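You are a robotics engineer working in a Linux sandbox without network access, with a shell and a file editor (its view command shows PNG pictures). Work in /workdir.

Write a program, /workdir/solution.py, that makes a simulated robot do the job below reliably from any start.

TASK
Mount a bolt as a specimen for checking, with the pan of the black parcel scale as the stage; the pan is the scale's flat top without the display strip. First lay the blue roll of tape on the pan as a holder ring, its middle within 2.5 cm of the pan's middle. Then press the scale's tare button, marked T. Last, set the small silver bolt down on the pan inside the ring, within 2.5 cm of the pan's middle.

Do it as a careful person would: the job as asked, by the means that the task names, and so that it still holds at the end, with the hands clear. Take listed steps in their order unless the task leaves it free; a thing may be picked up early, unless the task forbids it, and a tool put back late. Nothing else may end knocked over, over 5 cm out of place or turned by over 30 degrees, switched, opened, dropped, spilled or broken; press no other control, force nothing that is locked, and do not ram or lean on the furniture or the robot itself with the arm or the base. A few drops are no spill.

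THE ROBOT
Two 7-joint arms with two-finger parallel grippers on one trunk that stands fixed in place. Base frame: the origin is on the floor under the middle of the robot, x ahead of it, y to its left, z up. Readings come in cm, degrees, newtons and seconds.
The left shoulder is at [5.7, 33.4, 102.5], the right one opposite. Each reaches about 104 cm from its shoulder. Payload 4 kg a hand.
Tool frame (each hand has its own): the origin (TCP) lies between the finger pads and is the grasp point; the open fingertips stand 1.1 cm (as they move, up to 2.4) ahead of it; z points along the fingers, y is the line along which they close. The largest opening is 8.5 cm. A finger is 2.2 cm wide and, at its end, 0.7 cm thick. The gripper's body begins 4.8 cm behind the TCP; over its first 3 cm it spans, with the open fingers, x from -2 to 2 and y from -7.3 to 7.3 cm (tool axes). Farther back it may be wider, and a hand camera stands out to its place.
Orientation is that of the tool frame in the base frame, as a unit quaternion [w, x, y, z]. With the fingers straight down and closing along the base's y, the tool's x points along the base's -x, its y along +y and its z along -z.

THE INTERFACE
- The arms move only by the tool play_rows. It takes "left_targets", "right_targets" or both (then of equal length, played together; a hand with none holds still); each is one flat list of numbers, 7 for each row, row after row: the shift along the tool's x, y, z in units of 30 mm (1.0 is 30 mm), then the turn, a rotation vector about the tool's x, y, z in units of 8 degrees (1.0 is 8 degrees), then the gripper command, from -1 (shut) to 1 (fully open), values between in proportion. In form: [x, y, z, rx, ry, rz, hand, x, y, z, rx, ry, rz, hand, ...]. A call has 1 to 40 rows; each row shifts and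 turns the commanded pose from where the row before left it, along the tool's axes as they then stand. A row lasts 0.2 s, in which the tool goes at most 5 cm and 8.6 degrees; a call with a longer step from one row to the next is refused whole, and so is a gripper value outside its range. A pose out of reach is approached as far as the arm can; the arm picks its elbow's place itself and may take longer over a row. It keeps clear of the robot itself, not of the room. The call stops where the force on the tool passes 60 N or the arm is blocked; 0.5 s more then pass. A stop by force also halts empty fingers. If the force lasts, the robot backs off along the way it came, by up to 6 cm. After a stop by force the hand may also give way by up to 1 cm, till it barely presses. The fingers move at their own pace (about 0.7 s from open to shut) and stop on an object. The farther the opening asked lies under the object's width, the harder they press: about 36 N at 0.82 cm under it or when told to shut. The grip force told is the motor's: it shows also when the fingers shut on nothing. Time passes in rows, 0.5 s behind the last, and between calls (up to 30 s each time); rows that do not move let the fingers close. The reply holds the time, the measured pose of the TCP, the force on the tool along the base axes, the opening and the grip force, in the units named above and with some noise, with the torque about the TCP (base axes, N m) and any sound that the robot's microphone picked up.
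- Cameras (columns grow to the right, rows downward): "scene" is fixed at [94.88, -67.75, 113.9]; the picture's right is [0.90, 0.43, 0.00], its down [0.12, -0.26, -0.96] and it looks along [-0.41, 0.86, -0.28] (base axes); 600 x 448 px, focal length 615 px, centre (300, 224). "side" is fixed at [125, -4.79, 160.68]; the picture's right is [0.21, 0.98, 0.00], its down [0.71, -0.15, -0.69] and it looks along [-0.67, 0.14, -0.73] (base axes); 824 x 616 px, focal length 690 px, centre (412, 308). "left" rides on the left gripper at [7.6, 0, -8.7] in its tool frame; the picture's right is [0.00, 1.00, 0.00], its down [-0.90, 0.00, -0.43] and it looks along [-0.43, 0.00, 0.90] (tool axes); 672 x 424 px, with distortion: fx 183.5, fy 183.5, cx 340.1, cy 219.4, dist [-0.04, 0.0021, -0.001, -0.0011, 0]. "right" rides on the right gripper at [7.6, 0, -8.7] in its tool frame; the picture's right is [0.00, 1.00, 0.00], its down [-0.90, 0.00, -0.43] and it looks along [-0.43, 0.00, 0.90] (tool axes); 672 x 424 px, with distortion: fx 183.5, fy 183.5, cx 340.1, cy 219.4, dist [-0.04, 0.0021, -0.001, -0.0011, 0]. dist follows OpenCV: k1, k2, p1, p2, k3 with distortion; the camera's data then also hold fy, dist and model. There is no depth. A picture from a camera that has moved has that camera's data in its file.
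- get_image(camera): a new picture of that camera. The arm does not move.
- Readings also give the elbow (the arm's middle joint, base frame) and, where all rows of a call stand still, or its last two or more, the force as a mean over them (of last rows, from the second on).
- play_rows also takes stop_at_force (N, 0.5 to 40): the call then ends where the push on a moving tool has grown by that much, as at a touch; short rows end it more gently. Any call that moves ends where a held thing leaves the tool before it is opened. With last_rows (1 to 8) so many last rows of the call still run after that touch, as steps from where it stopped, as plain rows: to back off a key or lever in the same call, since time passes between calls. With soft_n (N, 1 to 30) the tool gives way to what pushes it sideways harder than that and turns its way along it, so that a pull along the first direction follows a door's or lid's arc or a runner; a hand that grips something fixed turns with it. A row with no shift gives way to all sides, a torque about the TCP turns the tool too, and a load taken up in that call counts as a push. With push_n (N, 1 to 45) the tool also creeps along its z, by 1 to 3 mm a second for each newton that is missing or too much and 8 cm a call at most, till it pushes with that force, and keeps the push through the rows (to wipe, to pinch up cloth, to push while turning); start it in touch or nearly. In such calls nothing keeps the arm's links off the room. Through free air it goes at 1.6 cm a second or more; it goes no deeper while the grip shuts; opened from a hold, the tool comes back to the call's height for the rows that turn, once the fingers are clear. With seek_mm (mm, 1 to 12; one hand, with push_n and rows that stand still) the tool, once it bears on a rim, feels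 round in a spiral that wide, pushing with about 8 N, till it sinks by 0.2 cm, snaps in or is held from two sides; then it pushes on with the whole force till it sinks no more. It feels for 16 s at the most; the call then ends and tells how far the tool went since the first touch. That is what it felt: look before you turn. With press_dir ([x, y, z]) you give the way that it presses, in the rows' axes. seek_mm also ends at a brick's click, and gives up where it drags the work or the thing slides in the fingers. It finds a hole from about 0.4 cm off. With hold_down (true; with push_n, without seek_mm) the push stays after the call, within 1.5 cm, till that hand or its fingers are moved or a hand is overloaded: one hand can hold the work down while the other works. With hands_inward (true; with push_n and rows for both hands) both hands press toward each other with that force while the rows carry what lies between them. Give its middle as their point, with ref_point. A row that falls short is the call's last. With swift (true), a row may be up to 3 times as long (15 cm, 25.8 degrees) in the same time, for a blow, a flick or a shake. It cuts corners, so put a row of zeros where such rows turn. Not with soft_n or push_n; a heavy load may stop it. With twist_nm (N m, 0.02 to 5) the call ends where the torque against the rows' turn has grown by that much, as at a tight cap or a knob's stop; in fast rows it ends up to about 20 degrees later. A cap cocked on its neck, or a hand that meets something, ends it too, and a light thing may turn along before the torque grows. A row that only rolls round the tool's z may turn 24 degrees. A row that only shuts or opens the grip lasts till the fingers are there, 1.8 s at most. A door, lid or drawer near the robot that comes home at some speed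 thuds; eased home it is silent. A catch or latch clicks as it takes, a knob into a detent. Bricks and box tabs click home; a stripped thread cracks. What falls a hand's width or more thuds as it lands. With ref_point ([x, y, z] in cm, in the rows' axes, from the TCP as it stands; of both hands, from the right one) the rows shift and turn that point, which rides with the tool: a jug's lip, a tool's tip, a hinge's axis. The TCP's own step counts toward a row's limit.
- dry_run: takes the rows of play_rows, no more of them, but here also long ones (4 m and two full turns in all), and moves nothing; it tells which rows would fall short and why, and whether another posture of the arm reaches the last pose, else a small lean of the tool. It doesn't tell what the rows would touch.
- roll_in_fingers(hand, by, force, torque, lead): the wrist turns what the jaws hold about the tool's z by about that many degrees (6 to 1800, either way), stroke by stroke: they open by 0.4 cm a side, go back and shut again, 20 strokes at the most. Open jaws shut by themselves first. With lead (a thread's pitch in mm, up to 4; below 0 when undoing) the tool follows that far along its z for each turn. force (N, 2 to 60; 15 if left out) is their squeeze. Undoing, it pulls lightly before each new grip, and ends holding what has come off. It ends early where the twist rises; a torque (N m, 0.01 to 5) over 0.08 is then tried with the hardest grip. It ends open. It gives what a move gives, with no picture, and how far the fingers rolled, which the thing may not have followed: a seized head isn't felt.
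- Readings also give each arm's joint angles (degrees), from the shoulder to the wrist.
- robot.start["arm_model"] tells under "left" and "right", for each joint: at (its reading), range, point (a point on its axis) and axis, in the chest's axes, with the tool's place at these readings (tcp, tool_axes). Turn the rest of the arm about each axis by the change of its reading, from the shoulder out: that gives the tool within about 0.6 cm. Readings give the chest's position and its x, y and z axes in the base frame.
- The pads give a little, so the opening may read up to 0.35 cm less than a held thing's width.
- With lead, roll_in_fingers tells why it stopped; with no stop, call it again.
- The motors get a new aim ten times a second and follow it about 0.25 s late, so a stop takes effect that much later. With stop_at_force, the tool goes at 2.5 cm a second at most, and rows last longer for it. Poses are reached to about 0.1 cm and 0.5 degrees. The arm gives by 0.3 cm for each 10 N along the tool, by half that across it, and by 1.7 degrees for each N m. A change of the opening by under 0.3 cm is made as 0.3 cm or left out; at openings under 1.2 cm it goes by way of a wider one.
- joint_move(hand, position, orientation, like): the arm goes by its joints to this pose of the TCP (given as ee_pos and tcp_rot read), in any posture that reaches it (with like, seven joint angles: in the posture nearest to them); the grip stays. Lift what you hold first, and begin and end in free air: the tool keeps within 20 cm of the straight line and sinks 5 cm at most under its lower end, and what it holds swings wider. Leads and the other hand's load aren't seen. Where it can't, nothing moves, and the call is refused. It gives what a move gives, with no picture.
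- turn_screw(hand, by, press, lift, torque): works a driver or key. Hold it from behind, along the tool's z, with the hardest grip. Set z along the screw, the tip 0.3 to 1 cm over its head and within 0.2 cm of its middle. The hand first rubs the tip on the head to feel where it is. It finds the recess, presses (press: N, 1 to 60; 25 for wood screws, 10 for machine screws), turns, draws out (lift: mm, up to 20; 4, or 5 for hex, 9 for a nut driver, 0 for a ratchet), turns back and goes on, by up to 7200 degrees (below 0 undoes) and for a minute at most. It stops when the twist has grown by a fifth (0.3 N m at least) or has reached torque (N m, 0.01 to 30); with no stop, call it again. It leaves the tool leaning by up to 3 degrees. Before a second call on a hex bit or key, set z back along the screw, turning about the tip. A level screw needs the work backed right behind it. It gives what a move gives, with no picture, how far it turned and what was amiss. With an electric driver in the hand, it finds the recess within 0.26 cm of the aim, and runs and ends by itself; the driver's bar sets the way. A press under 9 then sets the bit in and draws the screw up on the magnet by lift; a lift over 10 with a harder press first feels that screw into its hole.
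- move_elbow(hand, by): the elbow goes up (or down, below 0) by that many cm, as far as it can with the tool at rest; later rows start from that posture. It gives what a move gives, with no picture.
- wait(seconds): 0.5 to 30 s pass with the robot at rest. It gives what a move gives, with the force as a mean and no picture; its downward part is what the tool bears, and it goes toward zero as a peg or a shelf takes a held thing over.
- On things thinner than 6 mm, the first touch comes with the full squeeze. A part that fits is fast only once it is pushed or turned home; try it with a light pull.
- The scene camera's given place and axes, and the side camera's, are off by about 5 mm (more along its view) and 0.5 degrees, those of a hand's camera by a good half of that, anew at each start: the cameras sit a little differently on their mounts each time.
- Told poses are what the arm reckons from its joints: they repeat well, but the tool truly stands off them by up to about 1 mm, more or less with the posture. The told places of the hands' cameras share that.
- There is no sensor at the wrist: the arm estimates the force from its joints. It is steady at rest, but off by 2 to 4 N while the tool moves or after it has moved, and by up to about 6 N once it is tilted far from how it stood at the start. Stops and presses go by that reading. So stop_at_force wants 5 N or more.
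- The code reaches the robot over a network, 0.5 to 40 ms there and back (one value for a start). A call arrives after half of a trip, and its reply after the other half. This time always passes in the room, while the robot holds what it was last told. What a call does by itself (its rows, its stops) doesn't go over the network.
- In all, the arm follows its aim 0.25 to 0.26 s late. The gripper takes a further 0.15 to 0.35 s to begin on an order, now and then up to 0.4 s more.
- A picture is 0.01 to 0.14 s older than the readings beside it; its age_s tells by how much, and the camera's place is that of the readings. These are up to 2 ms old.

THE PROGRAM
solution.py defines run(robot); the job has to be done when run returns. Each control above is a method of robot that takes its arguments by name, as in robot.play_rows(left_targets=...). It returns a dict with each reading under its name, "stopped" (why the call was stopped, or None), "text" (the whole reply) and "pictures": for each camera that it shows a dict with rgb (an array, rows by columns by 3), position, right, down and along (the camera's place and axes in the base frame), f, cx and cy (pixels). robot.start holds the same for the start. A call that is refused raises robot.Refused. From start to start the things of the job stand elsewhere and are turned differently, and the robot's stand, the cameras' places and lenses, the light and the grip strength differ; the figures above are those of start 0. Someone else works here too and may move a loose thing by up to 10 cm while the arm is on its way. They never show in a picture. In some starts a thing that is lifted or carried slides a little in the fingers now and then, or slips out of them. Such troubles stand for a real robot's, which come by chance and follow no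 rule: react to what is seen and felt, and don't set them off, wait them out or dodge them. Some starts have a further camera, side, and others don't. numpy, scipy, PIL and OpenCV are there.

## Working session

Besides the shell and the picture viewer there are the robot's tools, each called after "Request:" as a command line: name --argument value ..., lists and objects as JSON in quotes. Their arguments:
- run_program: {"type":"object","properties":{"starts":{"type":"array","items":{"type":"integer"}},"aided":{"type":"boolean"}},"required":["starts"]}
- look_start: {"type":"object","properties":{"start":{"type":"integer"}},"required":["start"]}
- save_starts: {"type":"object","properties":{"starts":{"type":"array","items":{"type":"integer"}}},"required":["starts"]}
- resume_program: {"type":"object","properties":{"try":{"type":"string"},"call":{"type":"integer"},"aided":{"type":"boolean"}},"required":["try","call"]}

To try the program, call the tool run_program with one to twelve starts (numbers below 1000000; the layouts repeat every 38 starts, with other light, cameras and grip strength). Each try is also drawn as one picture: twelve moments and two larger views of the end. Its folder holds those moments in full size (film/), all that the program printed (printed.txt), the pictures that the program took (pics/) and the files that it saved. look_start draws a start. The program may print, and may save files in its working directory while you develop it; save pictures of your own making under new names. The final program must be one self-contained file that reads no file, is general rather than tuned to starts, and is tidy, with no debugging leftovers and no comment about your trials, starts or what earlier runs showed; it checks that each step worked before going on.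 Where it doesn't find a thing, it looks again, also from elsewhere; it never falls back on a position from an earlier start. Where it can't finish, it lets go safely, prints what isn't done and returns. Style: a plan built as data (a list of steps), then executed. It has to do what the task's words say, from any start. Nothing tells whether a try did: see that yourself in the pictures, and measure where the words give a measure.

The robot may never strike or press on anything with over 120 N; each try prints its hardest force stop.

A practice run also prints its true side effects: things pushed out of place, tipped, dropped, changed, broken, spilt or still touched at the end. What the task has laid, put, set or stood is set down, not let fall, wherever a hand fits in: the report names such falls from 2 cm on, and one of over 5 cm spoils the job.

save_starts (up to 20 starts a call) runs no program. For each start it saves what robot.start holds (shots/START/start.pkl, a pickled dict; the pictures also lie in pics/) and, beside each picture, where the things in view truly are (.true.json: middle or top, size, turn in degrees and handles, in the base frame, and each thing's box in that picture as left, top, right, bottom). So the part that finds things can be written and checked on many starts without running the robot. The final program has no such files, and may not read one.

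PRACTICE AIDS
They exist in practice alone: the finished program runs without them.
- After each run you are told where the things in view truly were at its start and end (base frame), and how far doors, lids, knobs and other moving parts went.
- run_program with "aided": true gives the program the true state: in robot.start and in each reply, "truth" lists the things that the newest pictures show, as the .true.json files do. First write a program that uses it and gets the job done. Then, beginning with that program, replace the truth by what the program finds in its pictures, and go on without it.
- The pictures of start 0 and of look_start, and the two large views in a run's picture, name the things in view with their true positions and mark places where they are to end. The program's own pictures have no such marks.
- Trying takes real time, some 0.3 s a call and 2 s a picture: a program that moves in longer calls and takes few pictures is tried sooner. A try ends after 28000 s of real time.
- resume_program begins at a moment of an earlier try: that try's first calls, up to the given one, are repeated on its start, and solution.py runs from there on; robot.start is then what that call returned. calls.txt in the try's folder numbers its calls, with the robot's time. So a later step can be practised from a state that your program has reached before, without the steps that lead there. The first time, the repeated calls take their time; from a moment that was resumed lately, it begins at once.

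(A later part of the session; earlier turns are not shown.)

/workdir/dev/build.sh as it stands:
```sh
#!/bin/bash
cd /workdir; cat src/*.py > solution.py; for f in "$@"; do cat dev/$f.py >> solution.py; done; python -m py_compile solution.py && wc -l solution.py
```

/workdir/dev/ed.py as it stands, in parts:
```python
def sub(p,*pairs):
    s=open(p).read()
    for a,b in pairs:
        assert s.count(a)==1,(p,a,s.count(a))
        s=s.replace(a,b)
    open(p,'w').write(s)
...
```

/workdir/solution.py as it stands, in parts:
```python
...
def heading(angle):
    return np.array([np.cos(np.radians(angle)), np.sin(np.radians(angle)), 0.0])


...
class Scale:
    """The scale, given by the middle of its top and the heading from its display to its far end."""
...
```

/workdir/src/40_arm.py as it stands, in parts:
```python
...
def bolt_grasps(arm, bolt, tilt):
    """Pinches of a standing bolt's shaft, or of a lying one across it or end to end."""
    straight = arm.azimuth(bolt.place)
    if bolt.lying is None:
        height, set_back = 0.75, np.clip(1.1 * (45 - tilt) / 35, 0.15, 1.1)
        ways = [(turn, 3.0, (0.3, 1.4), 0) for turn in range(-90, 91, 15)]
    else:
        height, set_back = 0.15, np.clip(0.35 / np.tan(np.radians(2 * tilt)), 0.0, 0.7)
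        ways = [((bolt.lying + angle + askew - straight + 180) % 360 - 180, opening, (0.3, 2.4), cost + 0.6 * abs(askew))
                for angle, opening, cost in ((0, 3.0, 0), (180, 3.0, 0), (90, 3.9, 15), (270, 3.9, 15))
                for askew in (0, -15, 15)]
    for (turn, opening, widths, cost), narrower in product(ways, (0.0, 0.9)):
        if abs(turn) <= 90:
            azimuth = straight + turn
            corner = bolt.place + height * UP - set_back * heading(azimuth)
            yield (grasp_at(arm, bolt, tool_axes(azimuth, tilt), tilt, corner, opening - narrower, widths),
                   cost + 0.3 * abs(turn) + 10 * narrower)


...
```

```bash
cd /workdir && sed -n 830,1209p solution.py
```

```text
    def hands_are_clear(self):
        return all(arm.parked for arm in self.arms)

    # ------------------------------------------------------------ looking

    def observe(self, arm=None):
        """Takes a picture and brings the ring and the scale up to date, as far as they are in view."""
        view = (arm or self.arm).view()
        if isinstance(self.held, Ring):
            self.follow_held_ring(view)
        else:
            self.follow_ring(view)
        self.follow_scale(view)
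        return view

    def follow_scale(self, view):
        expected = Scale(np.array([*self.scale.top[:2], self.table + Scale.HEIGHT]), self.scale.yaw)
        scale = fit_scale(view, expected, self.ring) or find_scale(view, self.table, self.ring, expected)
        in_full_view = view.shows((scale or expected).edge()[0]) > 0.9
        if scale or in_full_view:
            self.scale = scale
        if self.scale is None:
            raise Setback("the scale is not where it was")
        if in_full_view:
            self.table_heights.append(scale.place[2])

    def follow_ring(self, view):
        ring = self.ring and fit_ring(view, self.ring, self.scale) or find_ring(view, self.scale)
        self.ring_in_view = ring is not None
        if ring or self.ring and view.shows(self.ring.rim(Ring.OUTER)) > 0.55:
            self.ring = ring

    def follow_held_ring(self, view):
        """Finds how the roll hangs in the fingers."""
        pose = self.arm.pose
        normal = pose.tool @ tool_axes(0, self.grasp.tilt).T @ UP
        expected = Ring(pose.tcp + pose.tool @ self.grasp.anchor + Ring.HEIGHT * normal, -normal[:2])
        self.ring = fit_ring(view, expected, reaches=(12, 8, 5, 3, 2, 2)) or expected
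        self.grasp.anchor = pose.tool.T @ (self.ring.place - pose.tcp)

    def spot(self, kind, view):
        """The ring or the bolt, if the picture just observed shows it."""
        if kind is Ring:
            return self.ring if self.ring_in_view else None
        near = self.bolt and find_bolt([view], self.scale, self.ring, self.bolt.place, (6, 6))
        bolt = near or find_bolt([view], self.scale, self.ring)
        self.bolt = bolt or self.bolt
        return bolt

    def look_at(self, place, back=6.0, height=22.0):
        """Brings a hand's camera over a place, some way back toward the robot, and observes."""
        def poses(arm):
            azimuth = arm.azimuth(place)
            camera = np.array([*place[:2], self.table + height]) - back * heading(azimuth)
            for tilt in np.arange(max(15.0, np.degrees(np.arctan2(back, height))), 56.0, 2.0):
                tool = tool_axes(azimuth, tilt)
                pose = Pose(camera - tool @ Arm.CAMERA, tool)
                if arm.reaches(pose):
                    yield apart(place, arm.shoulder) - 12 * (arm is self.arm) + 0.1 * tilt, arm, pose

        options = [option for arm in self.arms for option in poses(arm)]
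        if not options:
            return self.look_at(place, back + 5, height)
        _, arm, pose = min(options, key=lambda option: option[0])
        self.travel(arm, pose, OPEN)
        return self.observe()

    def search(self, kind, last_seen):
        """Looks from one place after another until the thing is seen from near."""
        places = [(last_seen.place, 7, 22), (last_seen.place, 0, 24)] if last_seen else []
        places += [(self.scale.pan, 7, 26)]
        places += [(self.scale.top + (x, y, 0), 4, 28) for y in (-18, 18) for x in (-10, 4)]
        for place, back, height in places:
            thing = self.spot(kind, self.look_at(place, back, height))
            if thing and apart(thing.place, place) > 6:
                thing = self.spot(kind, self.look_at(thing.place, back))
            if thing:
                return thing
        raise Setback(f"the {name(kind)} is not to be seen")

    # ------------------------------------------------------------ moving

    def travel(self, arm, goal, opening):
        """Takes an empty hand up, across and down to a pose; the other hand makes way first."""
        if self.arm not in (None, arm):
            self.park()
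        self.arm = arm
        self.rise()
        arm.asked = opening
        arm.move([(goal.at_height(max(goal.tcp[2], self.table + CLEAR_HEIGHT)), 4.5), (goal, 2.5)])

    def rise(self):
        if self.arm and self.arm.pose.tcp[2] < self.table + CLEAR_HEIGHT - 0.5:
            self.arm.move([(self.arm.pose.at_height(self.table + CLEAR_HEIGHT), 3.0)])

    def park(self):
        if self.arm:
            self.travel(self.arm, self.arm.lookout, OPEN)
            self.arm = None

    def lower_to_touch(self, pose, force=6):
        """Comes straight down on a pose until the hand meets something; tells how far above the pose that is."""
        beyond = pose.shifted(-(0.5 + 0.08 * force) * UP)
        for _ in range(3):  # an early stop counts only if it comes again
            before = self.arm.pose.tcp[2]
            near = pose.at_height(min(before, pose.tcp[2] + 0.8))
            if not self.arm.move([(pose.at_height(before), 0.5), (near, 0.4), (beyond, 0.2)], force):
                raise Setback("the hand met nothing where it should have")
            height = self.arm.pose.tcp[2]
            if height < pose.tcp[2] + 0.5 or height > before - 0.15:
                break
        return height - pose.tcp[2]

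    # ------------------------------------------------------------ handling

    def plan_grasp(self, thing, target):
        obstacles = [self.bolt if isinstance(thing, Ring) else self.ring]
        if self.scale.inside(thing.place) <= 0 or isinstance(thing, Ring) and not thing.is_level:
            obstacles.append(self.scale)
        return choose_grasp(self.arms, thing, target, [obstacle for obstacle in obstacles if obstacle])

    def hover_over(self, thing, target):
        """Brings the open fingers over the thing, following it if it is moved. Returns it and the grasp."""
        kind = type(thing)
        for _ in range(5):
            grasp = self.plan_grasp(thing, target)
            if grasp is None:
                raise Setback(f"there is no room to take the {name(kind)}")
            self.travel(grasp.arm, grasp.pose.shifted(3.0 * UP), grasp.opening)
            seen = self.spot(kind, self.observe())
            if seen and seen.is_like(thing):
                return seen, replace(grasp, pose=grasp.pose.shifted(seen.place - thing.place))
            thing = seen or self.search(kind, thing)
        raise Setback(f"the {name(kind)} doesn't stay where it is seen")

    def pick_up(self, thing, target):
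        kind = type(thing)
        thing, grasp = self.hover_over(thing, target)
        if kind is Bolt and thing.lying is not None:
            blocked = self.lower_to_touch(grasp.pose) > 0.35
            self.arm.move([(self.arm.pose.shifted(0.2 * UP), 0.3)])
        else:
            blocked = self.arm.move([(grasp.pose.shifted(2.6 * UP), 0.5), (grasp.pose, 0.5)], 10)
        if blocked:
            raise Setback(f"the fingers met something on their way to the {name(kind)}")
        if self.scale.inside(thing.place) < 0:
            self.homes.setdefault(kind, thing.place)
        self.set_down.discard(kind)
        self.held, self.grasp = thing, grasp
        self.arm.grip(0)
        self.check_hold()

    def holds(self):
        return self.held is not None and self.grasp.widths[0] < self.arm.opening < self.grasp.widths[1]

    def check_hold(self):
        if not self.holds():
            raise Setback(f"the {name(type(self.held))} is not in the fingers")

    def carrying_height(self, place):
        """How high the held thing has to be at this place to pass over what is there."""
        ring = isinstance(self.held, Ring)
        radius = Ring.OUTER + 1.5 if ring else 2.4
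        tops = [self.table + 0.6]
        if self.scale and self.scale.inside(place) > -radius:
            tops.append(self.scale.top[2] + Scale.BUTTON_HEIGHT)
        if ring and self.bolt and apart(place, self.bolt.place) < radius + 1:
            tops.append(self.bolt.place[2] + Bolt.LENGTH)
        if not ring and self.ring and apart(place, self.ring.top) < radius + Ring.OUTER:
            tops.append(self.ring.rim(Ring.OUTER)[:, 2].max())
        return max(tops) + 0.9 + (Ring.OUTER * np.sin(np.radians(self.ring.lean)) if ring else 0)

    def carry(self, target, tool=None):
        """Takes the held thing to above a place, no higher than it must."""
        here, goal = self.arm.pose, self.grasp.over(target, tool)
        start = here.tcp + here.tool @ self.grasp.anchor
        shares = np.linspace(0, 1, int(apart(start, target) / 1.5) + 2)
        places = start + shares[:, None] * (target - start)
        needed = np.array([self.carrying_height(place) for place in places])
        places[:, 2] = (needed - np.abs(shares[:, None] - shares) * apart(start, target)).max(1)
        tools = Slerp([0, 1], Rotation.from_matrix([here.tool, goal.tool]))(shares).as_matrix()
        self.arm.move([(self.grasp.over(place, axes), 1.7) for place, axes in zip(places, tools)])
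        self.check_hold()

    def put_down(self, place, tool=None):
        """Lowers the held thing until it is borne, and opens the fingers."""
        if self.lower_to_touch(self.grasp.over(place, tool)) > 1.6:
            raise Setback("something is in the way of setting down")
        self.check_hold()
        self.set_down.add(type(self.held))
        self.release(place)

    def release(self, place):
        """Opens the fingers; their thing is to be looked for at this place first."""
        self.arm.grip(self.arm.opening + 1.7)
        if isinstance(self.held, Ring):
            self.ring = Ring(place + Ring.HEIGHT * UP, np.zeros(2))
        else:
            self.bolt = replace(self.held, place=place)
        self.held = None

    def let_go(self):
        """Puts back what the hand still holds, and lifts the hand clear."""
        if self.holds():
            kind, place, tool = type(self.held), self.held.place, self.grasp.pose.tool
            with suppress(Setback):
                self.carry(place, tool)
                self.put_down(place, tool)
            self.set_down.discard(kind)
        if self.holds():
            with suppress(Setback):
                self.lower_to_touch(self.grasp.over(self.below_hand(), self.arm.pose.tool))
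        if self.held:
            self.release(self.below_hand())
        self.rise()

    def below_hand(self):
        """The place on the table under where the held thing hangs."""
        pose = self.arm.pose
        return np.array([*(pose.tcp + pose.tool @ self.grasp.anchor)[:2], self.table])

    def take_off_scale(self, thing):
        """Sets a thing back on the table, where it came from or else beside the scale."""
        beside = self.scale.place + (Scale.HALF_WIDTH + 8) * heading(self.scale.yaw + 90) * (1 if thing is self.ring else -1)
        place = self.homes.get(type(thing), beside)
        self.pick_up(thing, place)
        self.carry(place)
        self.put_down(place)

    # ------------------------------------------------------------ actions

    def survey(self):
        """Finds the table and the scale with both hands' cameras, from other places if need be."""
        self.park()
        for arm in self.arms:
            if not arm.parked:
                arm.unwind()
        for shift in ((0, 0, 0), (3, 0, 10), (-10, 0, 4), (0, 0, 0)):
            for arm in self.arms:
                if np.linalg.norm(arm.pose.tcp - arm.lookout.tcp - shift) > 1:
                    arm.move([(arm.lookout.shifted(shift), 4.5)])
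            if not self.scale:
                self.take_stock([arm.view() for arm in self.arms])
            if self.scale and self.hands_are_clear():
                return
        raise Setback("the scale is not to be seen")

    def take_stock(self, views):
        table = table_height(views)
        scales = [scale for view in views if (scale := find_scale(view, table, self.ring))]
        if scales:
            self.scale = scales[0]
            self.table_heights += [scale.place[2] for scale in scales]
            self.ring = next(filter(None, (find_ring(view, self.scale) for view in views)), None)
            self.bolt = find_bolt(views, self.scale, self.ring)

    def take_ring_off(self):
        self.search(Bolt, self.bolt)
        if not self.bolt_is_not_shut_in():
            self.take_off_scale(self.ring)

    def take_bolt_off(self):
        bolt = self.search(Bolt, self.bolt)
        if not self.bolt_waits_its_turn():
            self.take_off_scale(bolt)

    def lay_ring(self):
        ring = self.search(Ring, self.ring)
        if self.ring_is_laid():
            return
        self.tared = False
        self.pick_up(ring, self.scale.pan)
        anchor = self.grasp.anchor
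        self.carry(self.held.place, self.arm.pose.tool)
        self.observe()
        if (self.grasp.anchor - anchor)[2] > 1.0:
            raise Setback("the ring has slid toward the fingertips")
        self.carry(self.scale.pan)
        self.observe()
        self.put_down(self.scale.pan)
        self.search(Ring, self.ring)

    def read_display(self, read, what):
        """Looks at the display strip from one place after another until read(view, scale) makes it out."""
        for back in (3, 9, -2):
            view = self.look_at(self.scale.at(Scale.DISPLAY_AT / 2), back)
            if (result := read(view, self.scale)) is not None:
                return result, view
        raise Setback(f"the {what} can't be made out")

    def press_tare(self):
        button, view = self.read_display(find_button, "button marked T")
        if not self.ring_is_laid():
            return
        showed_weight = (reading_width(view, self.scale) or 0) > self.ONE_DIGIT_WIDTH
        poses = (Pose.with_corner_at(button, tool_axes(self.arm.azimuth(button), tilt), 0) for tilt in range(20, 60, 2))
        pose = next((pose for pose in poses if self.arm.reaches(pose.shifted(7 * UP))), None)
        if pose is None:
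            raise Setback("the button is out of reach")
        before = self.scale
        self.travel(self.arm, pose.shifted(2.8 * UP), 0)
        self.observe()
        if apart(self.scale.top, before.top) > 0.5 or not self.ring_is_laid():
            raise Setback("the scale or the ring has been moved")
        self.lower_to_touch(pose, self.PRESS_FORCES[min(self.failed_presses, len(self.PRESS_FORCES) - 1)])
        clicked = "click" in self.arm.reading["text"]
        width, _ = self.read_display(reading_width, "display")
        self.tared = width < self.ONE_DIGIT_WIDTH and (clicked or showed_weight)
        self.failed_presses += not (self.tared or clicked)

    def bolt_target(self):
        """Between the ring's middle and the pan's."""
        if not self.scale_is_tared():
            raise Setback("the ring has been moved")
        return np.array([*(0.6 * self.ring.place + 0.4 * self.scale.pan)[:2], self.scale.pan[2]])

    def set_bolt(self):
        bolt = self.search(Bolt, self.bolt)
        if self.bolt_is_set():
            return
        self.pick_up(bolt, self.bolt_target())
        self.carry(self.bolt_target())
        self.observe()
        self.put_down(self.bolt_target())
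        self.search(Bolt, self.bolt)

    def withdraw(self):
        self.park()
        from_near = self.bolt
        nearer = min(self.arms, key=lambda arm: apart(arm.pose.tcp, self.scale.pan))
        from_afar = self.spot(Bolt, self.observe(nearer))
        if from_afar and apart(from_afar.place, from_near.place) < 1.5:
            self.bolt = from_near


# ---------------------------------------------------------------- the plan

@dataclass(frozen=True)
class Step:
    goal: str
    is_done: Callable
    act: Callable


PLAN = [
    Step("find the scale", Job.scale_is_found, Job.survey),
    Step("leave room round a stray bolt", Job.bolt_is_not_shut_in, Job.take_ring_off),
    Step("keep the bolt off the scale until it is tared", Job.bolt_waits_its_turn, Job.take_bolt_off),
    Step("lay the ring on the middle of the pan", Job.ring_is_laid, Job.lay_ring),
    Step("press the tare button", Job.scale_is_tared, Job.press_tare),
    Step("set the bolt down inside the ring", Job.bolt_is_set, Job.set_bolt),
    Step("take the hands clear", Job.hands_are_clear, Job.withdraw),
]
TRIES_PER_STEP = 7


def attempt(robot, action, job):
    try:
        action(job)
        return True
    except (Setback, robot.Refused) as trouble:
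        print(f"{action.__name__.replace('_', ' ')}: {trouble}")
        return False


def run(robot):
    """Always does the first step that isn't done, so a step that has been undone is done again in its order."""
    job, tries = Job(robot), Counter()
    while step := next((step for step in PLAN if not step.is_done(job)), None):
        tries[step] += 1
        if tries[step] > TRIES_PER_STEP:
            attempt(robot, Job.park, job)
            left = [later.goal for later in PLAN[PLAN.index(step):] if not job.scale or not later.is_done(job)]
            print("Not done: " + "; ".join(left))
            return
        if not attempt(robot, step.act, job):
            attempt(robot, Job.let_go, job)
    print(f"Done: the ring is {apart(job.ring.place, job.scale.pan):.1f} cm and the bolt "
          f"{apart(job.bolt.place, job.scale.pan):.1f} cm from the middle of the tared pan.")
```

```bash
cd /workdir && awk 'length>120{print FILENAME": "FNR": "length}' src/*.py; python -m pyflakes solution.py 2>&1 | head; python - <<'E'
import ast,re
s=open('solution.py').read()
t=ast.parse(s)
names=set()
for n in ast.walk(t):
    if isinstance(n,(ast.FunctionDef,ast.ClassDef)): names.add(n.name)
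    if isinstance(n,ast.Name) and isinstance(n.ctx,ast.Store): names.add(n.id)
    if isinstance(n,ast.alias): names.add(n.asname or n.name)
    if isinstance(n,ast.Attribute) and isinstance(n.ctx,ast.Store): names.add(n.attr)
for n in sorted(names):
    if len(re.findall(r'\b'+n+r'\b',s))<2: print('once',n)
E
cat dev/ed.py; grep -n -i -E "trial|debug|truth|start [0-9]" solution.py
```

```text
src/40_arm.py: 175: 121
src/50_job.py: 282: 125
python3.13: No module named pyflakes
once run
def sub(p,*pairs):
    s=open(p).read()
    for a,b in pairs:
        assert s.count(a)==1,(p,a,s.count(a))
        s=s.replace(a,b)
    open(p,'w').write(s)
def between(p,a,b,new):
    s=open(p).read(); i=s.index(a); j=s.index(b,i) if b else len(s)
    open(p,'w').write(s[:i]+new+s[j:])
```

```bash
cd /workdir && python - <<'E'
import sys; sys.path.insert(0,'dev')
from ed import *
sub('src/40_arm.py',("""        ways = [((bolt.lying + angle + askew - straight + 180) % 360 - 180, opening, (0.3, 2.4), cost + 0.6 * abs(askew))
""","""        aside = bolt.lying - straight
        ways = [((aside + angle + askew + 180) % 360 - 180, opening, (0.3, 2.4), cost + 0.6 * abs(askew))
"""))
sub('src/50_job.py',("""        beside = self.scale.place + (Scale.HALF_WIDTH + 8) * heading(self.scale.yaw + 90) * (1 if thing is self.ring else -1)
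""","""        side = heading(self.scale.yaw + (90 if isinstance(thing, Ring) else -90))
        beside = self.scale.place + (Scale.HALF_WIDTH + 8) * side
"""))
E
dev/build.sh && awk 'length>120' solution.py | wc -l
```

```text
1211 solution.py
0
```

Request:
run_program --starts '[114,115,116,117,118,119,120,121,122,123,124,125]'

```text
start 114: the program ran to its end; ended at 78 s after 50 calls; force stops 0; side effects: none; picture: runs/012_start114/film.png
truly, at the start (base frame, cm): masking tape middle [75.0, 18.0, 81.2], turned -90.0 degrees; parcel scale pan top [81.8, -2.0, 81.8], turned -90.0 degrees; parcel scale tare button middle [71.4, -7.5, 81.9], slid to -0.0 (shut 0.0, open 0.2); bolt middle [75.0, -19.0, 81.0], turned -90.0 degrees
truly, at the end (base frame, cm): masking tape middle [81.9, -2.1, 83.0], turned -105.0 degrees; parcel scale pan top [81.8, -2.0, 81.8], turned -90.0 degrees; parcel scale tare button middle [71.4, -7.5, 81.9], slid to -0.0 (shut 0.0, open 0.2); bolt middle [82.0, -2.0, 82.8], turned -94.0 degrees
truly, parts that move: parcel scale tare button slides from 0 (shut) to 2 (open) mm: -0 at the start, -0 to 1.6 on the way, -0 at the end; navy box lid turns from 0 (shut) to 150 (open) degrees: -0 at the start, -0 to -0 on the way, -0 at the end
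Done: the ring is 0.2 cm and the bolt 0.3 cm from the middle of the tared pan.

start 115: the program ran to its end; ended at 73 s after 48 calls; force stops 0; side effects: none; picture: runs/012_start115/film.png
truly, at the start (base frame, cm): masking tape middle [70.0, 28.0, 81.2], turned -90.0 degrees; parcel scale pan top [76.8, 8.0, 81.8], turned -90.0 degrees; parcel scale tare button middle [66.4, 2.5, 81.9], slid to -0.0 (shut 0.0, open 0.2); bolt middle [70.0, -9.0, 81.0], turned -90.0 degrees
truly, at the end (base frame, cm): masking tape middle [76.8, 8.0, 83.0], turned -110.0 degrees; parcel scale pan top [76.8, 8.0, 81.8], turned -90.0 degrees; parcel scale tare button middle [66.4, 2.5, 81.9], slid to -0.0 (shut 0.0, open 0.2); bolt middle [76.7, 7.9, 82.8], turned -84.0 degrees; parcel scale middle [75.0, 8.0, 80.9], turned -90.0 degrees
truly, parts that move: parcel scale tare button slides from 0 (shut) to 2 (open) mm: -0 at the start, -0 to 1.6 on the way, -0 at the end; navy box lid turns from 0 (shut) to 150 (open) degrees: -0 at the start, -0 to -0 on the way, -0 at the end
Done: the ring is 0.1 cm and the bolt 0.2 cm from the middle of the tared pan.

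start 116: the program ran to its end; ended at 97 s after 63 calls; force stops 0; side effects: none; picture: runs/012_start116/film.png
truly, at the start (base frame, cm): masking tape middle [75.0, 18.0, 81.2], turned -90.0 degrees; parcel scale pan top [81.8, -2.0, 81.8], turned -90.0 degrees; parcel scale tare button middle [71.4, -7.5, 81.9], slid to -0.0 (shut 0.0, open 0.2); bolt middle [75.0, -19.0, 81.0], turned -90.0 degrees
truly, at the end (base frame, cm): masking tape middle [81.8, -2.2, 83.0], turned -102.0 degrees; parcel scale pan top [81.8, -2.0, 81.8], turned -90.0 degrees; parcel scale tare button middle [71.4, -7.5, 81.9], slid to -0.0 (shut 0.0, open 0.2); bolt middle [81.9, -2.3, 82.8], turned -87.0 degrees
truly, parts that move: parcel scale tare button slides from 0 (shut) to 2 (open) mm: -0 at the start, -0 to 1.1 on the way, -0 at the end; navy box lid turns from 0 (shut) to 150 (open) degrees: -0 at the start, -0 to -0 on the way, -0 at the end
press tare: the scale or the ring has been moved
Done: the ring is 0.3 cm and the bolt 0.1 cm from the middle of the tared pan.

start 117: the program ran to its end; ended at 90 s after 64 calls; force stops 0; side effects: none; picture: runs/012_start117/film.png
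truly, at the start (base frame, cm): masking tape middle [70.0, 18.0, 81.2], turned -90.0 degrees; parcel scale pan top [76.8, -2.0, 81.8], turned -90.0 degrees; parcel scale tare button middle [66.4, -7.5, 81.9], slid to -0.0 (shut 0.0, open 0.2); bolt middle [70.0, -19.0, 81.0], turned -90.0 degrees; parcel scale middle [75.0, -2.0, 80.9], turned -90.0 degrees; cardboard offcut middle [87.5, 10.0, 80.1], turned -80.0 degrees
truly, at the end (base frame, cm): masking tape middle [76.8, -2.0, 83.0], turned -107.0 degrees; parcel scale pan top [76.8, -2.0, 81.8], turned -90.0 degrees; parcel scale tare button middle [66.4, -7.5, 81.9], slid to -0.0 (shut 0.0, open 0.2); bolt middle [76.8, -2.0, 82.8], turned -93.0 degrees
truly, parts that move: parcel scale tare button slides from 0 (shut) to 2 (open) mm: -0 at the start, -0 to 1.6 on the way, -0 at the end; navy box lid turns from 0 (shut) to 150 (open) degrees: -0 at the start, -0 to -0 on the way, -0 at the end
press tare: the scale or the ring has been moved
Done: the ring is 0.2 cm and the bolt 0.3 cm from the middle of the tared pan.

start 118: the program ran to its end; ended at 70 s after 43 calls; force stops 0; side effects: none; picture: runs/012_start118/film.png
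truly, at the start (base frame, cm): masking tape middle [60.0, 13.0, 81.2], turned -90.0 degrees; parcel scale pan top [66.8, -7.0, 81.8], turned -90.0 degrees; parcel scale tare button middle [56.4, -12.5, 81.9], slid to -0.0 (shut 0.0, open 0.2); bolt middle [60.0, -24.0, 81.0], turned -90.0 degrees; parcel scale middle [65.0, -7.0, 80.9], turned -90.0 degrees; cardboard offcut middle [77.5, 5.0, 80.1], turned -80.0 degrees; navy box lid middle [79.9, 28.2, 83.9], turned to -0.0 degrees (shut 0.0, open 150.0)
truly, at the end (base frame, cm): masking tape middle [66.8, -6.9, 83.0], turned -103.0 degrees; parcel scale pan top [66.8, -7.0, 81.8], turned -90.0 degrees; parcel scale tare button middle [56.4, -12.5, 81.9], slid to -0.0 (shut 0.0, open 0.2); bolt middle [66.8, -7.0, 82.8], turned -79.0 degrees; parcel scale middle [65.0, -7.0, 80.9], turned -90.0 degrees; navy box lid middle [79.9, 28.2, 83.9], turned to -0.0 degrees (shut 0.0, open 150.0); packing slip middle [78.5, -24.5, 80.0], turned -87.0 degrees; navy box middle [80.1, 28.2, 82.0], turned -88.0 degrees; nut middle [80.1, 42.0, 80.9], turned 167.0 degrees; ink pad middle [83.0, -38.5, 80.8], turned -90.0 degrees; paint brush middle [82.6, 40.1, 83.2], turned -165.0 degrees; nut middle [80.6, 44.0, 80.4], turned -154.0 degrees
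truly, parts that move: parcel scale tare button slides from 0 (shut) to 2 (open) mm: -0 at the start, -0 to 1.6 on the way, -0 at the end; navy box lid turns from 0 (shut) to 150 (open) degrees: -0 at the start, -0 to -0 on the way, -0 at the end
Done: the ring is 0.3 cm and the bolt 0.1 cm from the middle of the tared pan.

start 119: the program ran to its end; ended at 89 s after 63 calls; force stops 0; side effects: none; picture: runs/012_start119/film.png
truly, at the start (base frame, cm): masking tape middle [65.0, 23.0, 81.2], turned -90.0 degrees; parcel scale pan top [71.8, 3.0, 81.8], turned -90.0 degrees; parcel scale tare button middle [61.4, -2.5, 81.9], slid to -0.0 (shut 0.0, open 0.2); bolt middle [65.0, -14.0, 81.0], turned -90.0 degrees; parcel scale middle [70.0, 3.0, 80.9], turned -90.0 degrees; packing slip middle [83.5, -14.5, 80.0], turned -87.0 degrees; cardboard offcut middle [82.5, 15.0, 80.1], turned -80.0 degrees; navy box lid middle [84.9, 38.2, 83.9], turned to -0.0 degrees (shut 0.0, open 150.0); ink pad middle [88.0, -28.5, 80.8], turned -90.0 degrees; navy box middle [85.1, 38.2, 82.0], turned -88.0 degrees
truly, at the end (base frame, cm): masking tape middle [71.9, 2.9, 83.0], turned -104.0 degrees; parcel scale pan top [71.8, 3.0, 81.8], turned -90.0 degrees; parcel scale tare button middle [61.4, -2.5, 81.9], slid to -0.0 (shut 0.0, open 0.2); bolt middle [71.8, 2.9, 82.8], turned -80.0 degrees; parcel scale middle [70.0, 3.0, 80.9], turned -90.0 degrees; navy box lid middle [84.9, 38.2, 83.9], turned to -0.0 degrees (shut 0.0, open 150.0)
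truly, parts that move: parcel scale tare button slides from 0 (shut) to 2 (open) mm: -0 at the start, -0 to 1.5 on the way, -0 at the end; navy box lid turns from 0 (shut) to 150 (open) degrees: -0 at the start, -0 to -0 on the way, -0 at the end
press tare: the scale or the ring has been moved
Done: the ring is 0.0 cm and the bolt 0.4 cm from the middle of the tared pan.

start 120: the program ran to its end; ended at 68 s after 43 calls; force stops 0; side effects: none; picture: runs/012_start120/film.png
truly, at the start (base frame, cm): masking tape middle [65.0, 23.0, 81.2], turned -90.0 degrees; parcel scale pan top [71.8, 3.0, 81.8], turned -90.0 degrees; parcel scale tare button middle [61.4, -2.5, 81.9], slid to -0.0 (shut 0.0, open 0.2); bolt middle [65.0, -14.0, 81.0], turned -90.0 degrees; parcel scale middle [70.0, 3.0, 80.9], turned -90.0 degrees
truly, at the end (base frame, cm): masking tape middle [71.9, 3.1, 83.0], turned -106.0 degrees; parcel scale pan top [71.8, 3.0, 81.8], turned -90.0 degrees; parcel scale tare button middle [61.4, -2.5, 81.9], slid to -0.0 (shut 0.0, open 0.2); bolt middle [72.0, 3.1, 82.8], turned -81.0 degrees; parcel scale middle [70.0, 3.0, 80.9], turned -90.0 degrees; navy box lid middle [84.9, 38.2, 83.9], turned to -0.0 degrees (shut 0.0, open 150.0)
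truly, parts that move: parcel scale tare button slides from 0 (shut) to 2 (open) mm: -0 at the start, -0 to 1.1 on the way, -0 at the end; navy box lid turns from 0 (shut) to 150 (open) degrees: -0 at the start, -0 to -0 on the way, -0 at the end
Done: the ring is 0.2 cm and the bolt 0.4 cm from the middle of the tared pan.

start 121: the program ran to its end; ended at 69 s after 43 calls; force stops 0; side effects: none; picture: runs/012_start121/film.png
truly, at the start (base frame, cm): masking tape middle [60.0, 18.0, 81.2], turned -90.0 degrees; parcel scale pan top [66.8, -2.0, 81.8], turned -90.0 degrees; parcel scale tare button middle [56.4, -7.5, 81.9], slid to -0.0 (shut 0.0, open 0.2); bolt middle [60.0, -19.0, 81.0], turned -90.0 degrees; parcel scale middle [65.0, -2.0, 80.9], turned -90.0 degrees; navy box lid middle [79.9, 33.2, 83.9], turned to -0.0 degrees (shut 0.0, open 150.0); cardboard offcut middle [77.5, 10.0, 80.1], turned -80.0 degrees; navy box middle [80.1, 33.2, 82.0], turned -88.0 degrees; cardboard offcut middle [83.6, 9.8, 80.1], turned 15.0 degrees; packing slip middle [78.5, -19.5, 80.0], turned -87.0 degrees
truly, at the end (base frame, cm): masking tape middle [66.8, -2.1, 83.0], turned -104.0 degrees; parcel scale pan top [66.8, -2.0, 81.8], turned -90.0 degrees; parcel scale tare button middle [56.4, -7.5, 81.9], slid to -0.0 (shut 0.0, open 0.2); bolt middle [66.7, -2.1, 82.8], turned -86.0 degrees; navy box lid middle [79.9, 33.2, 83.9], turned to -0.0 degrees (shut 0.0, open 150.0); navy box middle [80.1, 33.2, 82.0], turned -88.0 degrees; parcel scale middle [65.0, -2.0, 80.9], turned -90.0 degrees; packing slip middle [78.5, -19.5, 80.0], turned -87.0 degrees; ink pad middle [83.0, -33.5, 80.8], turned -90.0 degrees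; cardboard offcut middle [77.5, 10.0, 80.1], turned -80.0 degrees
truly, parts that move: parcel scale tare button slides from 0 (shut) to 2 (open) mm: -0 at the start, -0 to 0.9 on the way, -0 at the end; navy box lid turns from 0 (shut) to 150 (open) degrees: -0 at the start, -0 to -0 on the way, -0 at the end
Done: the ring is 0.1 cm and the bolt 0.0 cm from the middle of the tared pan.

start 122: the program ran to its end; ended at 71 s after 46 calls; force stops 0; side effects: none; picture: runs/012_start122/film.png
truly, at the start (base frame, cm): masking tape middle [65.0, 13.0, 81.2], turned -90.0 degrees; parcel scale pan top [71.8, -7.0, 81.8], turned -90.0 degrees; parcel scale tare button middle [61.4, -12.5, 81.9], slid to -0.0 (shut 0.0, open 0.2); bolt middle [65.0, -24.0, 81.0], turned -90.0 degrees; parcel scale middle [70.0, -7.0, 80.9], turned -90.0 degrees; packing slip middle [83.5, -24.5, 80.0], turned -87.0 degrees
truly, at the end (base frame, cm): masking tape middle [71.7, -7.0, 83.0], turned -102.0 degrees; parcel scale pan top [71.8, -7.0, 81.8], turned -90.0 degrees; parcel scale tare button middle [61.4, -12.5, 81.9], slid to -0.0 (shut 0.0, open 0.2); bolt middle [71.9, -6.8, 82.8], turned -90.0 degrees; parcel scale middle [70.0, -7.0, 80.9], turned -90.0 degrees; navy box lid middle [84.9, 28.2, 83.9], turned to -0.0 degrees (shut 0.0, open 150.0); packing slip middle [83.5, -24.5, 80.0], turned -87.0 degrees; navy box middle [85.1, 28.2, 82.0], turned -88.0 degrees
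truly, parts that move: parcel scale tare button slides from 0 (shut) to 2 (open) mm: -0 at the start, -0 to 1 on the way, -0 at the end; navy box lid turns from 0 (shut) to 150 (open) degrees: -0 at the start, -0 to -0 on the way, -0 at the end
Done: the ring is 0.3 cm and the bolt 0.3 cm from the middle of the tared pan.

start 123: the program ran to its end; ended at 82 s after 55 calls; force stops 0; side effects: none; picture: runs/012_start123/film.png
truly, at the start (base frame, cm): masking tape middle [65.0, 18.0, 81.2], turned -90.0 degrees; parcel scale pan top [71.8, -2.0, 81.8], turned -90.0 degrees; parcel scale tare button middle [61.4, -7.5, 81.9], slid to -0.0 (shut 0.0, open 0.2); bolt middle [65.0, -19.0, 81.0], turned -90.0 degrees; ink pad middle [88.0, -33.5, 80.8], turned -90.0 degrees; packing slip middle [83.5, -19.5, 80.0], turned -87.0 degrees; parcel scale middle [70.0, -2.0, 80.9], turned -90.0 degrees; marker pen middle [91.5, -19.5, 80.9], turned -82.0 degrees
truly, at the end (base frame, cm): masking tape middle [71.6, -1.8, 83.0], turned -103.0 degrees; parcel scale pan top [71.8, -2.0, 81.8], turned -90.0 degrees; parcel scale tare button middle [61.4, -7.5, 81.9], slid to -0.0 (shut 0.0, open 0.2); bolt middle [71.6, -1.8, 82.8], turned -89.0 degrees; navy box lid middle [84.9, 33.2, 83.9], turned to -0.0 degrees (shut 0.0, open 150.0); parcel scale middle [70.0, -2.0, 80.9], turned -90.0 degrees; navy box middle [85.1, 33.2, 82.0], turned -88.0 degrees; packing slip middle [83.5, -19.5, 80.0], turned -87.0 degrees
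truly, parts that move: parcel scale tare button slides from 0 (shut) to 2 (open) mm: -0 at the start, -0 to 1 on the way, -0 at the end; navy box lid turns from 0 (shut) to 150 (open) degrees: -0 at the start, -0 to -0 on the way, -0 at the end
lay ring: the ring has slid toward the fingertips
Done: the ring is 0.4 cm and the bolt 0.3 cm from the middle of the tared pan.

start 124: the program ran to its end; ended at 72 s after 46 calls; force stops 0; side effects: none; picture: runs/012_start124/film.png
truly, at the start (base frame, cm): masking tape middle [70.0, 23.0, 81.2], turned -90.0 degrees; parcel scale pan top [76.8, 3.0, 81.8], turned -90.0 degrees; parcel scale tare button middle [66.4, -2.5, 81.9], slid to -0.0 (shut 0.0, open 0.2); bolt middle [70.0, -14.0, 81.0], turned -90.0 degrees; parcel scale middle [75.0, 3.0, 80.9], turned -90.0 degrees
truly, at the end (base frame, cm): masking tape middle [76.9, 3.0, 83.0], turned -99.0 degrees; parcel scale pan top [76.8, 3.0, 81.8], turned -90.0 degrees; parcel scale tare button middle [66.4, -2.5, 81.9], slid to -0.0 (shut 0.0, open 0.2); bolt middle [77.0, 2.9, 82.8], turned -81.0 degrees; parcel scale middle [75.0, 3.0, 80.9], turned -90.0 degrees
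truly, parts that move: parcel scale tare button slides from 0 (shut) to 2 (open) mm: -0 at the start, -0 to 1.1 on the way, -0 at the end; navy box lid turns from 0 (shut) to 150 (open) degrees: -0 at the start, -0 to -0 on the way, -0 at the end
Done: the ring is 0.1 cm and the bolt 0.4 cm from the middle of the tared pan.

start 125: the program ran to its end; ended at 70 s after 43 calls; force stops 0; side effects: none; picture: runs/012_start125/film.png
truly, at the start (base frame, cm): masking tape middle [70.0, 13.0, 81.2], turned -90.0 degrees; parcel scale pan top [76.8, -7.0, 81.8], turned -90.0 degrees; parcel scale tare button middle [66.4, -12.5, 81.9], slid to -0.0 (shut 0.0, open 0.2); bolt middle [70.0, -24.0, 81.0], turned -90.0 degrees; parcel scale middle [75.0, -7.0, 80.9], turned -90.0 degrees; navy box lid middle [89.9, 28.2, 83.9], turned to -0.0 degrees (shut 0.0, open 150.0); cardboard offcut middle [87.5, 5.0, 80.1], turned -80.0 degrees; navy box middle [90.1, 28.2, 82.0], turned -88.0 degrees
truly, at the end (base frame, cm): masking tape middle [76.9, -6.9, 83.0], turned -102.0 degrees; parcel scale pan top [76.8, -7.0, 81.8], turned -90.0 degrees; parcel scale tare button middle [66.4, -12.5, 81.9], slid to -0.0 (shut 0.0, open 0.2); bolt middle [76.8, -6.9, 82.8], turned -80.0 degrees; parcel scale middle [75.0, -7.0, 80.9], turned -90.0 degrees
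truly, parts that move: parcel scale tare button slides from 0 (shut) to 2 (open) mm: -0 at the start, -0 to 0.9 on the way, -0 at the end; navy box lid turns from 0 (shut) to 150 (open) degrees: -0 at the start, -0 to -0 on the way, -0 at the end
Done: the ring is 0.4 cm and the bolt 0.2 cm from the middle of the tared pan.
```

```bash
cd /workdir && cat dev/ends.py | head -50; python dev/ends.py runs/012_start1{14,15,16,17,18,19,20,21,22,23,24,25}; cat runs/012_start116/calls.txt | cut -c1-150
```

```text
import sys,glob,json,cv2,numpy as np
exec(''.join(open(f).read() for f in sorted(glob.glob('/workdir/src/*.py'))))
tiles=[]
for run in sys.argv[1:]:
    fs=sorted(f for f in glob.glob(run+'/pics/*.png') if f.endswith(('left.png','right.png')))
    def load(f):
        p=json.load(open(f[:-3]+'json')); p['rgb']=cv2.imread(f)[...,::-1]; v=View(p,np.array([0,0,200.]),np.eye(3),8.5); return v
    far=load(fs[-1]); far.clear=np.ones(far.grey.shape,np.float32)
    sc=find_scale(far,80.)
    col=[]
    for v in(load(fs[-2]),far):
        g=plane(sc.top,(12,9),.1,180)
        col.append(v.sample(v.rgb,g))
    im=np.ascontiguousarray(np.vstack(col)[...,::-1]).astype(np.uint8); cv2.putText(im,run.split('start')[-1],(3,18),0,.6,(0,255,0),2); tiles.append(im)
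while len(tiles)%6: tiles.append(0*tiles[0])
cv2.imwrite('/workdir/v/a.png',np.vstack([np.hstack(tiles[i:i+6]) for i in range(0,len(tiles),6)]))
1 8.4 s joint_move
2 16.8 s joint_move
3 16.8 s get_image
4 17.0 s get_image
5 20.9 s play_rows
6 20.9 s get_image
7 22.7 s play_rows
8 22.7 s get_image
9 24.7 s play_rows
10 26.3 s play_rows
11 27.2 s play_rows
12 27.3 s get_image
13 31.2 s play_rows
14 31.3 s get_image
15 34.1 s play_rows
16 35.6 s play_rows
17 36.5 s play_rows
18 37.9 s play_rows
19 37.9 s get_image
20 39.0 s play_rows
21 39.0 s get_image
22 41.2 s play_rows
23 41.3 s get_image
24 42.2 s play_rows
25 44.3 s play_rows
26 44.4 s get_image
27 47.6 s play_rows
28 50.5 s play_rows
29 50.5 s get_image
30 52.5 s play_rows
31 54.1 s play_rows
32 55.0 s play_rows
33 55.1 s get_image
34 56.6 s play_rows
35 56.7 s get_image
36 59.4 s play_rows
37 60.5 s play_rows
38 61.6 s play_rows
39 63.4 s play_rows
40 63.4 s get_image
41 64.5 s play_rows
42 64.5 s get_image
43 66.1 s play_rows
44 66.1 s get_image
45 70.6 s play_rows
46 71.7 s play_rows
47 73.1 s play_rows
48 73.1 s get_image
49 75.6 s play_rows
50 75.6 s get_image
51 78.2 s play_rows
52 78.3 s get_image
53 80.3 s play_rows
54 81.6 s play_rows
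55 85.5 s play_rows
56 85.5 s get_image
57 89.7 s play_rows
58 91.0 s play_rows
59 92.7 s play_rows
60 94.8 s play_rows
61 94.8 s get_image
62 97.4 s play_rows
63 97.4 s get_image
```

View /workdir/v/a.png

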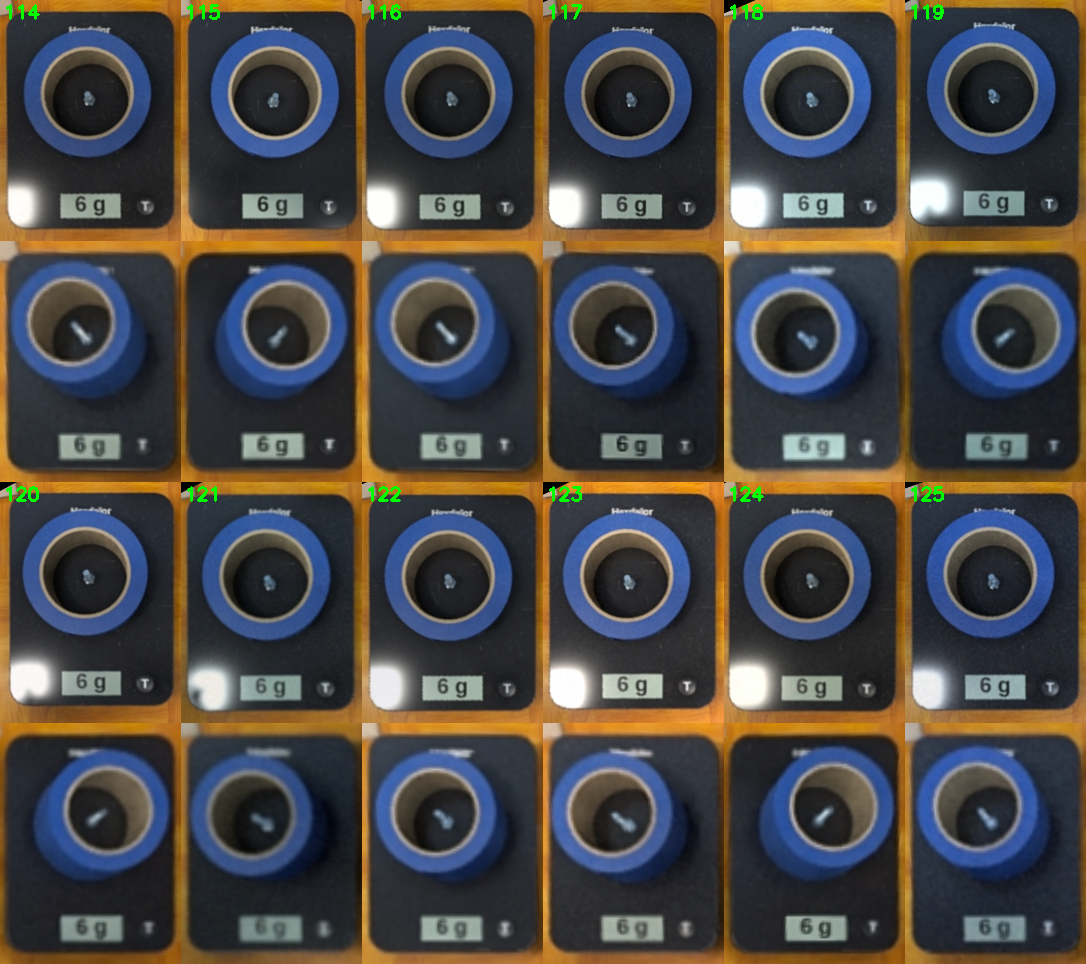

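View /workdir/runs/012_start116/film.png

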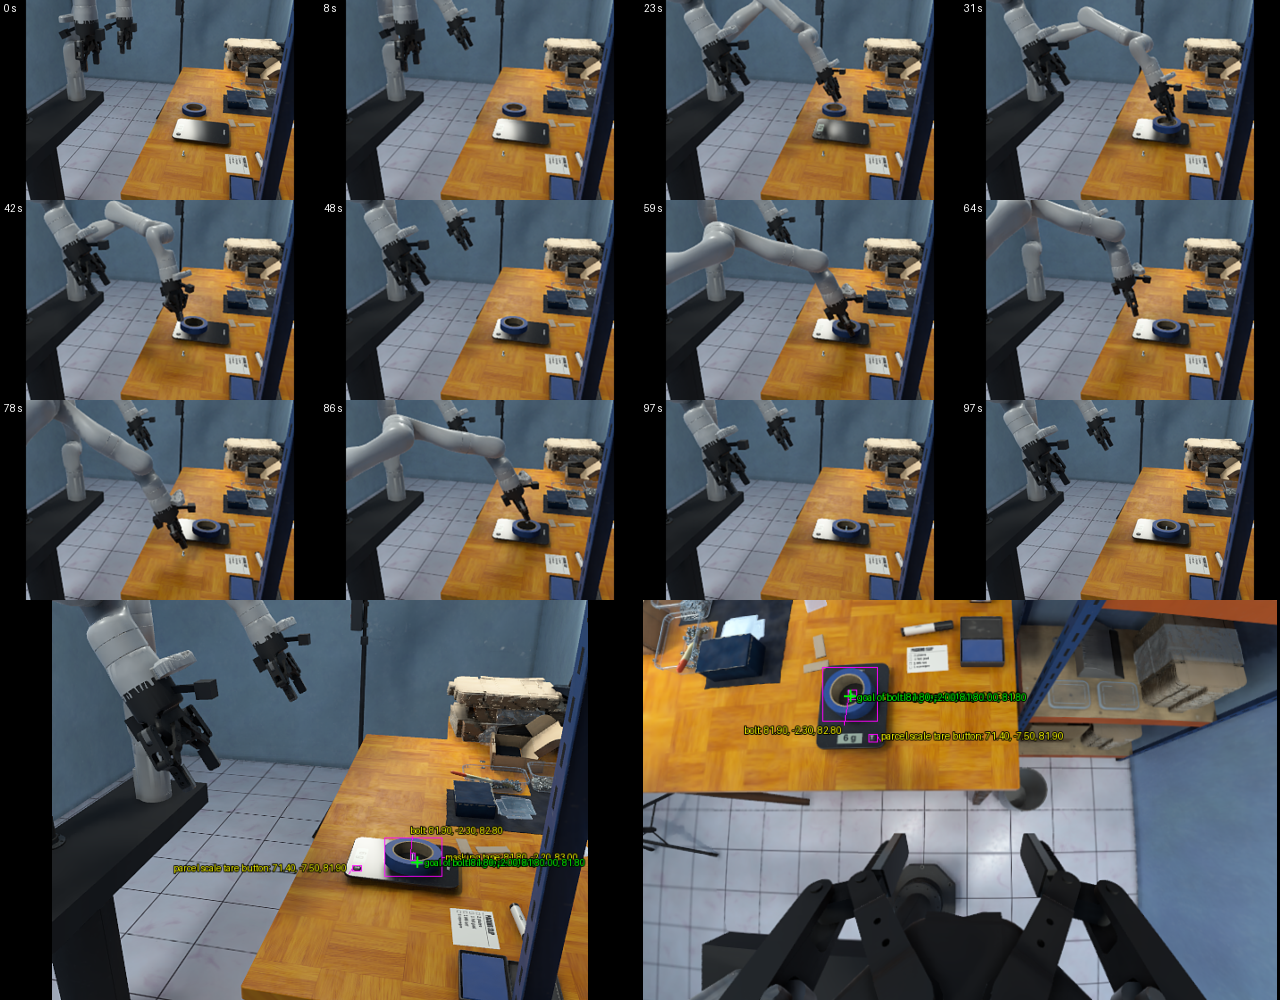

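```bash
cd /workdir && ls runs/012_start116/pics | head -60 | tr '\n' ' '; ls runs/012_start116 runs/012_start116/film; ls runs | tr '\n' ' ' | cut -c1-1500; cat dev/wrap.py
```

```text
000_left.json 000_left.png 000_right.json 000_right.png 000_scene.json 000_scene.png 000_side.json 000_side.png 005_left.json 005_left.png 006_right.json 006_right.png 008_left.json 008_left.png 011_left.json 011_left.png 015_left.json 015_left.png 018_left.json 018_left.png 024_left.json 024_left.png 026_left.json 026_left.png 028_left.json 028_left.png 032_left.json 032_left.png 036_right.json 036_right.png 041_right.json 041_right.png 043_right.json 043_right.png 049_right.json 049_right.png 052_right.json 052_right.png 054_right.json 054_right.png 059_right.json 059_right.png 061_right.json 061_right.png 064_right.json 064_right.png 069_right.json 069_right.png 075_right.json 075_right.png 078_right.json 078_right.png runs/012_start116:
calls.txt
film
film.png
pics
printed.txt
solution.py

runs/012_start116/film:
00_0s.png
01_8s.png
02_23s.png
03_31s.png
04_42s.png
05_48s.png
06_59s.png
07_64s.png
08_78s.png
09_86s.png
10_97s.png
11_97s.png
003_start22 003_start4 004_start22 004_start4 005_start0 005_start1 005_start11 005_start15 005_start17 005_start2 005_start21 005_start27 005_start28 005_start33 005_start37 005_start7 006_start0 006_start7 007_start38 007_start39 007_start40 007_start41 007_start42 007_start43 007_start44 007_start45 007_start46 007_start47 007_start48 007_start49 008_start50 008_start51 008_start52 008_start53 008_start54 008_start55 008_start56 008_start57 008_start58 008_start59 008_start60 008_start61 009_start62 009_start63 009_start64 009_start65 009_start66 009_start67 009_start68 009_start69 010_start68 010_start69 010_start70 010_start71 010_start72 010_start73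 010_start74 010_start75 011_start76 011_start77 011_start78 011_start79 011_start80 011_start81 012_start114 012_start115 012_start116 012_start117 012_start118 012_start119 012_start120 012_start121 012_start122 012_start123 012_start124 012_start125 


# ---- DEV LOGGING
import pickle as _pk, traceback as _tb, time as _tm
np.set_printoptions(suppress=True, linewidth=220, precision=2)
_log=open('log.txt','w')
def L(*a): print(*a,file=_log,flush=True)
def _fmt(x):
    if isinstance(x,Ring): return f'Ring{x.place} lean {x.lean:.1f}'
    if isinstance(x,Bolt): return f'Bolt{x.place} {x.lying}'
    if isinstance(x,Scale): return f'Scale pan{x.pan} {x.yaw:.1f}'
    if isinstance(x,Grasp): return f'Grasp {x.arm.side} tilt {x.tilt} open {x.opening} az {np.degrees(np.arctan2(x.pose.tool[1,0],x.pose.tool[0,0])):.0f} tcp {x.pose.tcp}'
    return str(x)
class _Spy:
    def __init__(s,r): s._r=r; s.n=0; s.start=r.start; s.Refused=r.Refused
    def __getattr__(s,name):
        f=getattr(s._r,name)
        def g(**k):
            o=f(**k); s.n+=1
            if name=='get_image':
                T=o.get('truth') or []
                L(f'  #{s.n} image',k['camera'],[(t['name'][:7],t.get('centre'),t.get('tilt'),t.get('yaw')) for t in T if t['name'] in('masking tape','bolt','parcel scale')])
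            else:
                h=k.get('hand') or [x for x in k if x.endswith('targets')][0].split('_')[0]
                extra=[l[:110] for l in o['text'].split('\n') if not l.startswith(('left_','right_','chest','time_s')) and 'joints allow' not in l]
                L(f'  #{s.n} {name}',h,len(k.get(h+'_targets',[]))//7,'touch',k.get('stop_at_force'),'t',o['time_s'],o[h+'_ee_pos'],'F',o[h+'_force'],'w',o[h+'_grip_width'],'J',[round(j) for j in o[h+'_joint angles']],extra)
            return o
        return g
def _trace(cls,name,post=None):
    f=getattr(cls,name) if cls else globals()[name]
    def g(*a,**k):
        if not post: L(name,[_fmt(x) for x in a[1:] if not callable(x)])
        r=f(*a,**k)
        if post: L('   ',name,'->',post(a,r))
        return r
    g.__name__=name
    setattr(cls,name,g) if cls else globals().__setitem__(name,g)
_trace(Job,'observe',lambda a,r:f'{_fmt(a[0].scale)} {_fmt(a[0].ring)} err {[x.mount_error for x in a[0].arms]}')
for _n in('spot','plan_grasp','lower_to_touch'): _trace(Job,_n,lambda a,r:_fmt(r))
for _n in('find_button','reading_width','find_scale'): _trace(None,_n,lambda a,r:_fmt(r))
for _n in('look_at','pick_up','put_down','let_go'): _trace(Job,_n)
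_view=Arm.view; _views=[]
def _v(self):
    v=_view(self); _views.append((self.robot.n,self.side,{k:(x.astype(np.uint8) if k=='rgb' else x) for k,x in v.__dict__.items()})); return v
Arm.view=_v
_attempt=attempt
def attempt(robot,action,job):
    L('==',action.__name__); r=_attempt(robot,action,job)
    if not r: L('== FAILED')
    return r
_run=run
def run(robot):
    try: _run(_Spy(robot))
    except Exception: L(_tb.format_exc()); print(_tb.format_exc()[-900:])
    finally: _pk.dump(_views,open('views.pkl','wb'))
```

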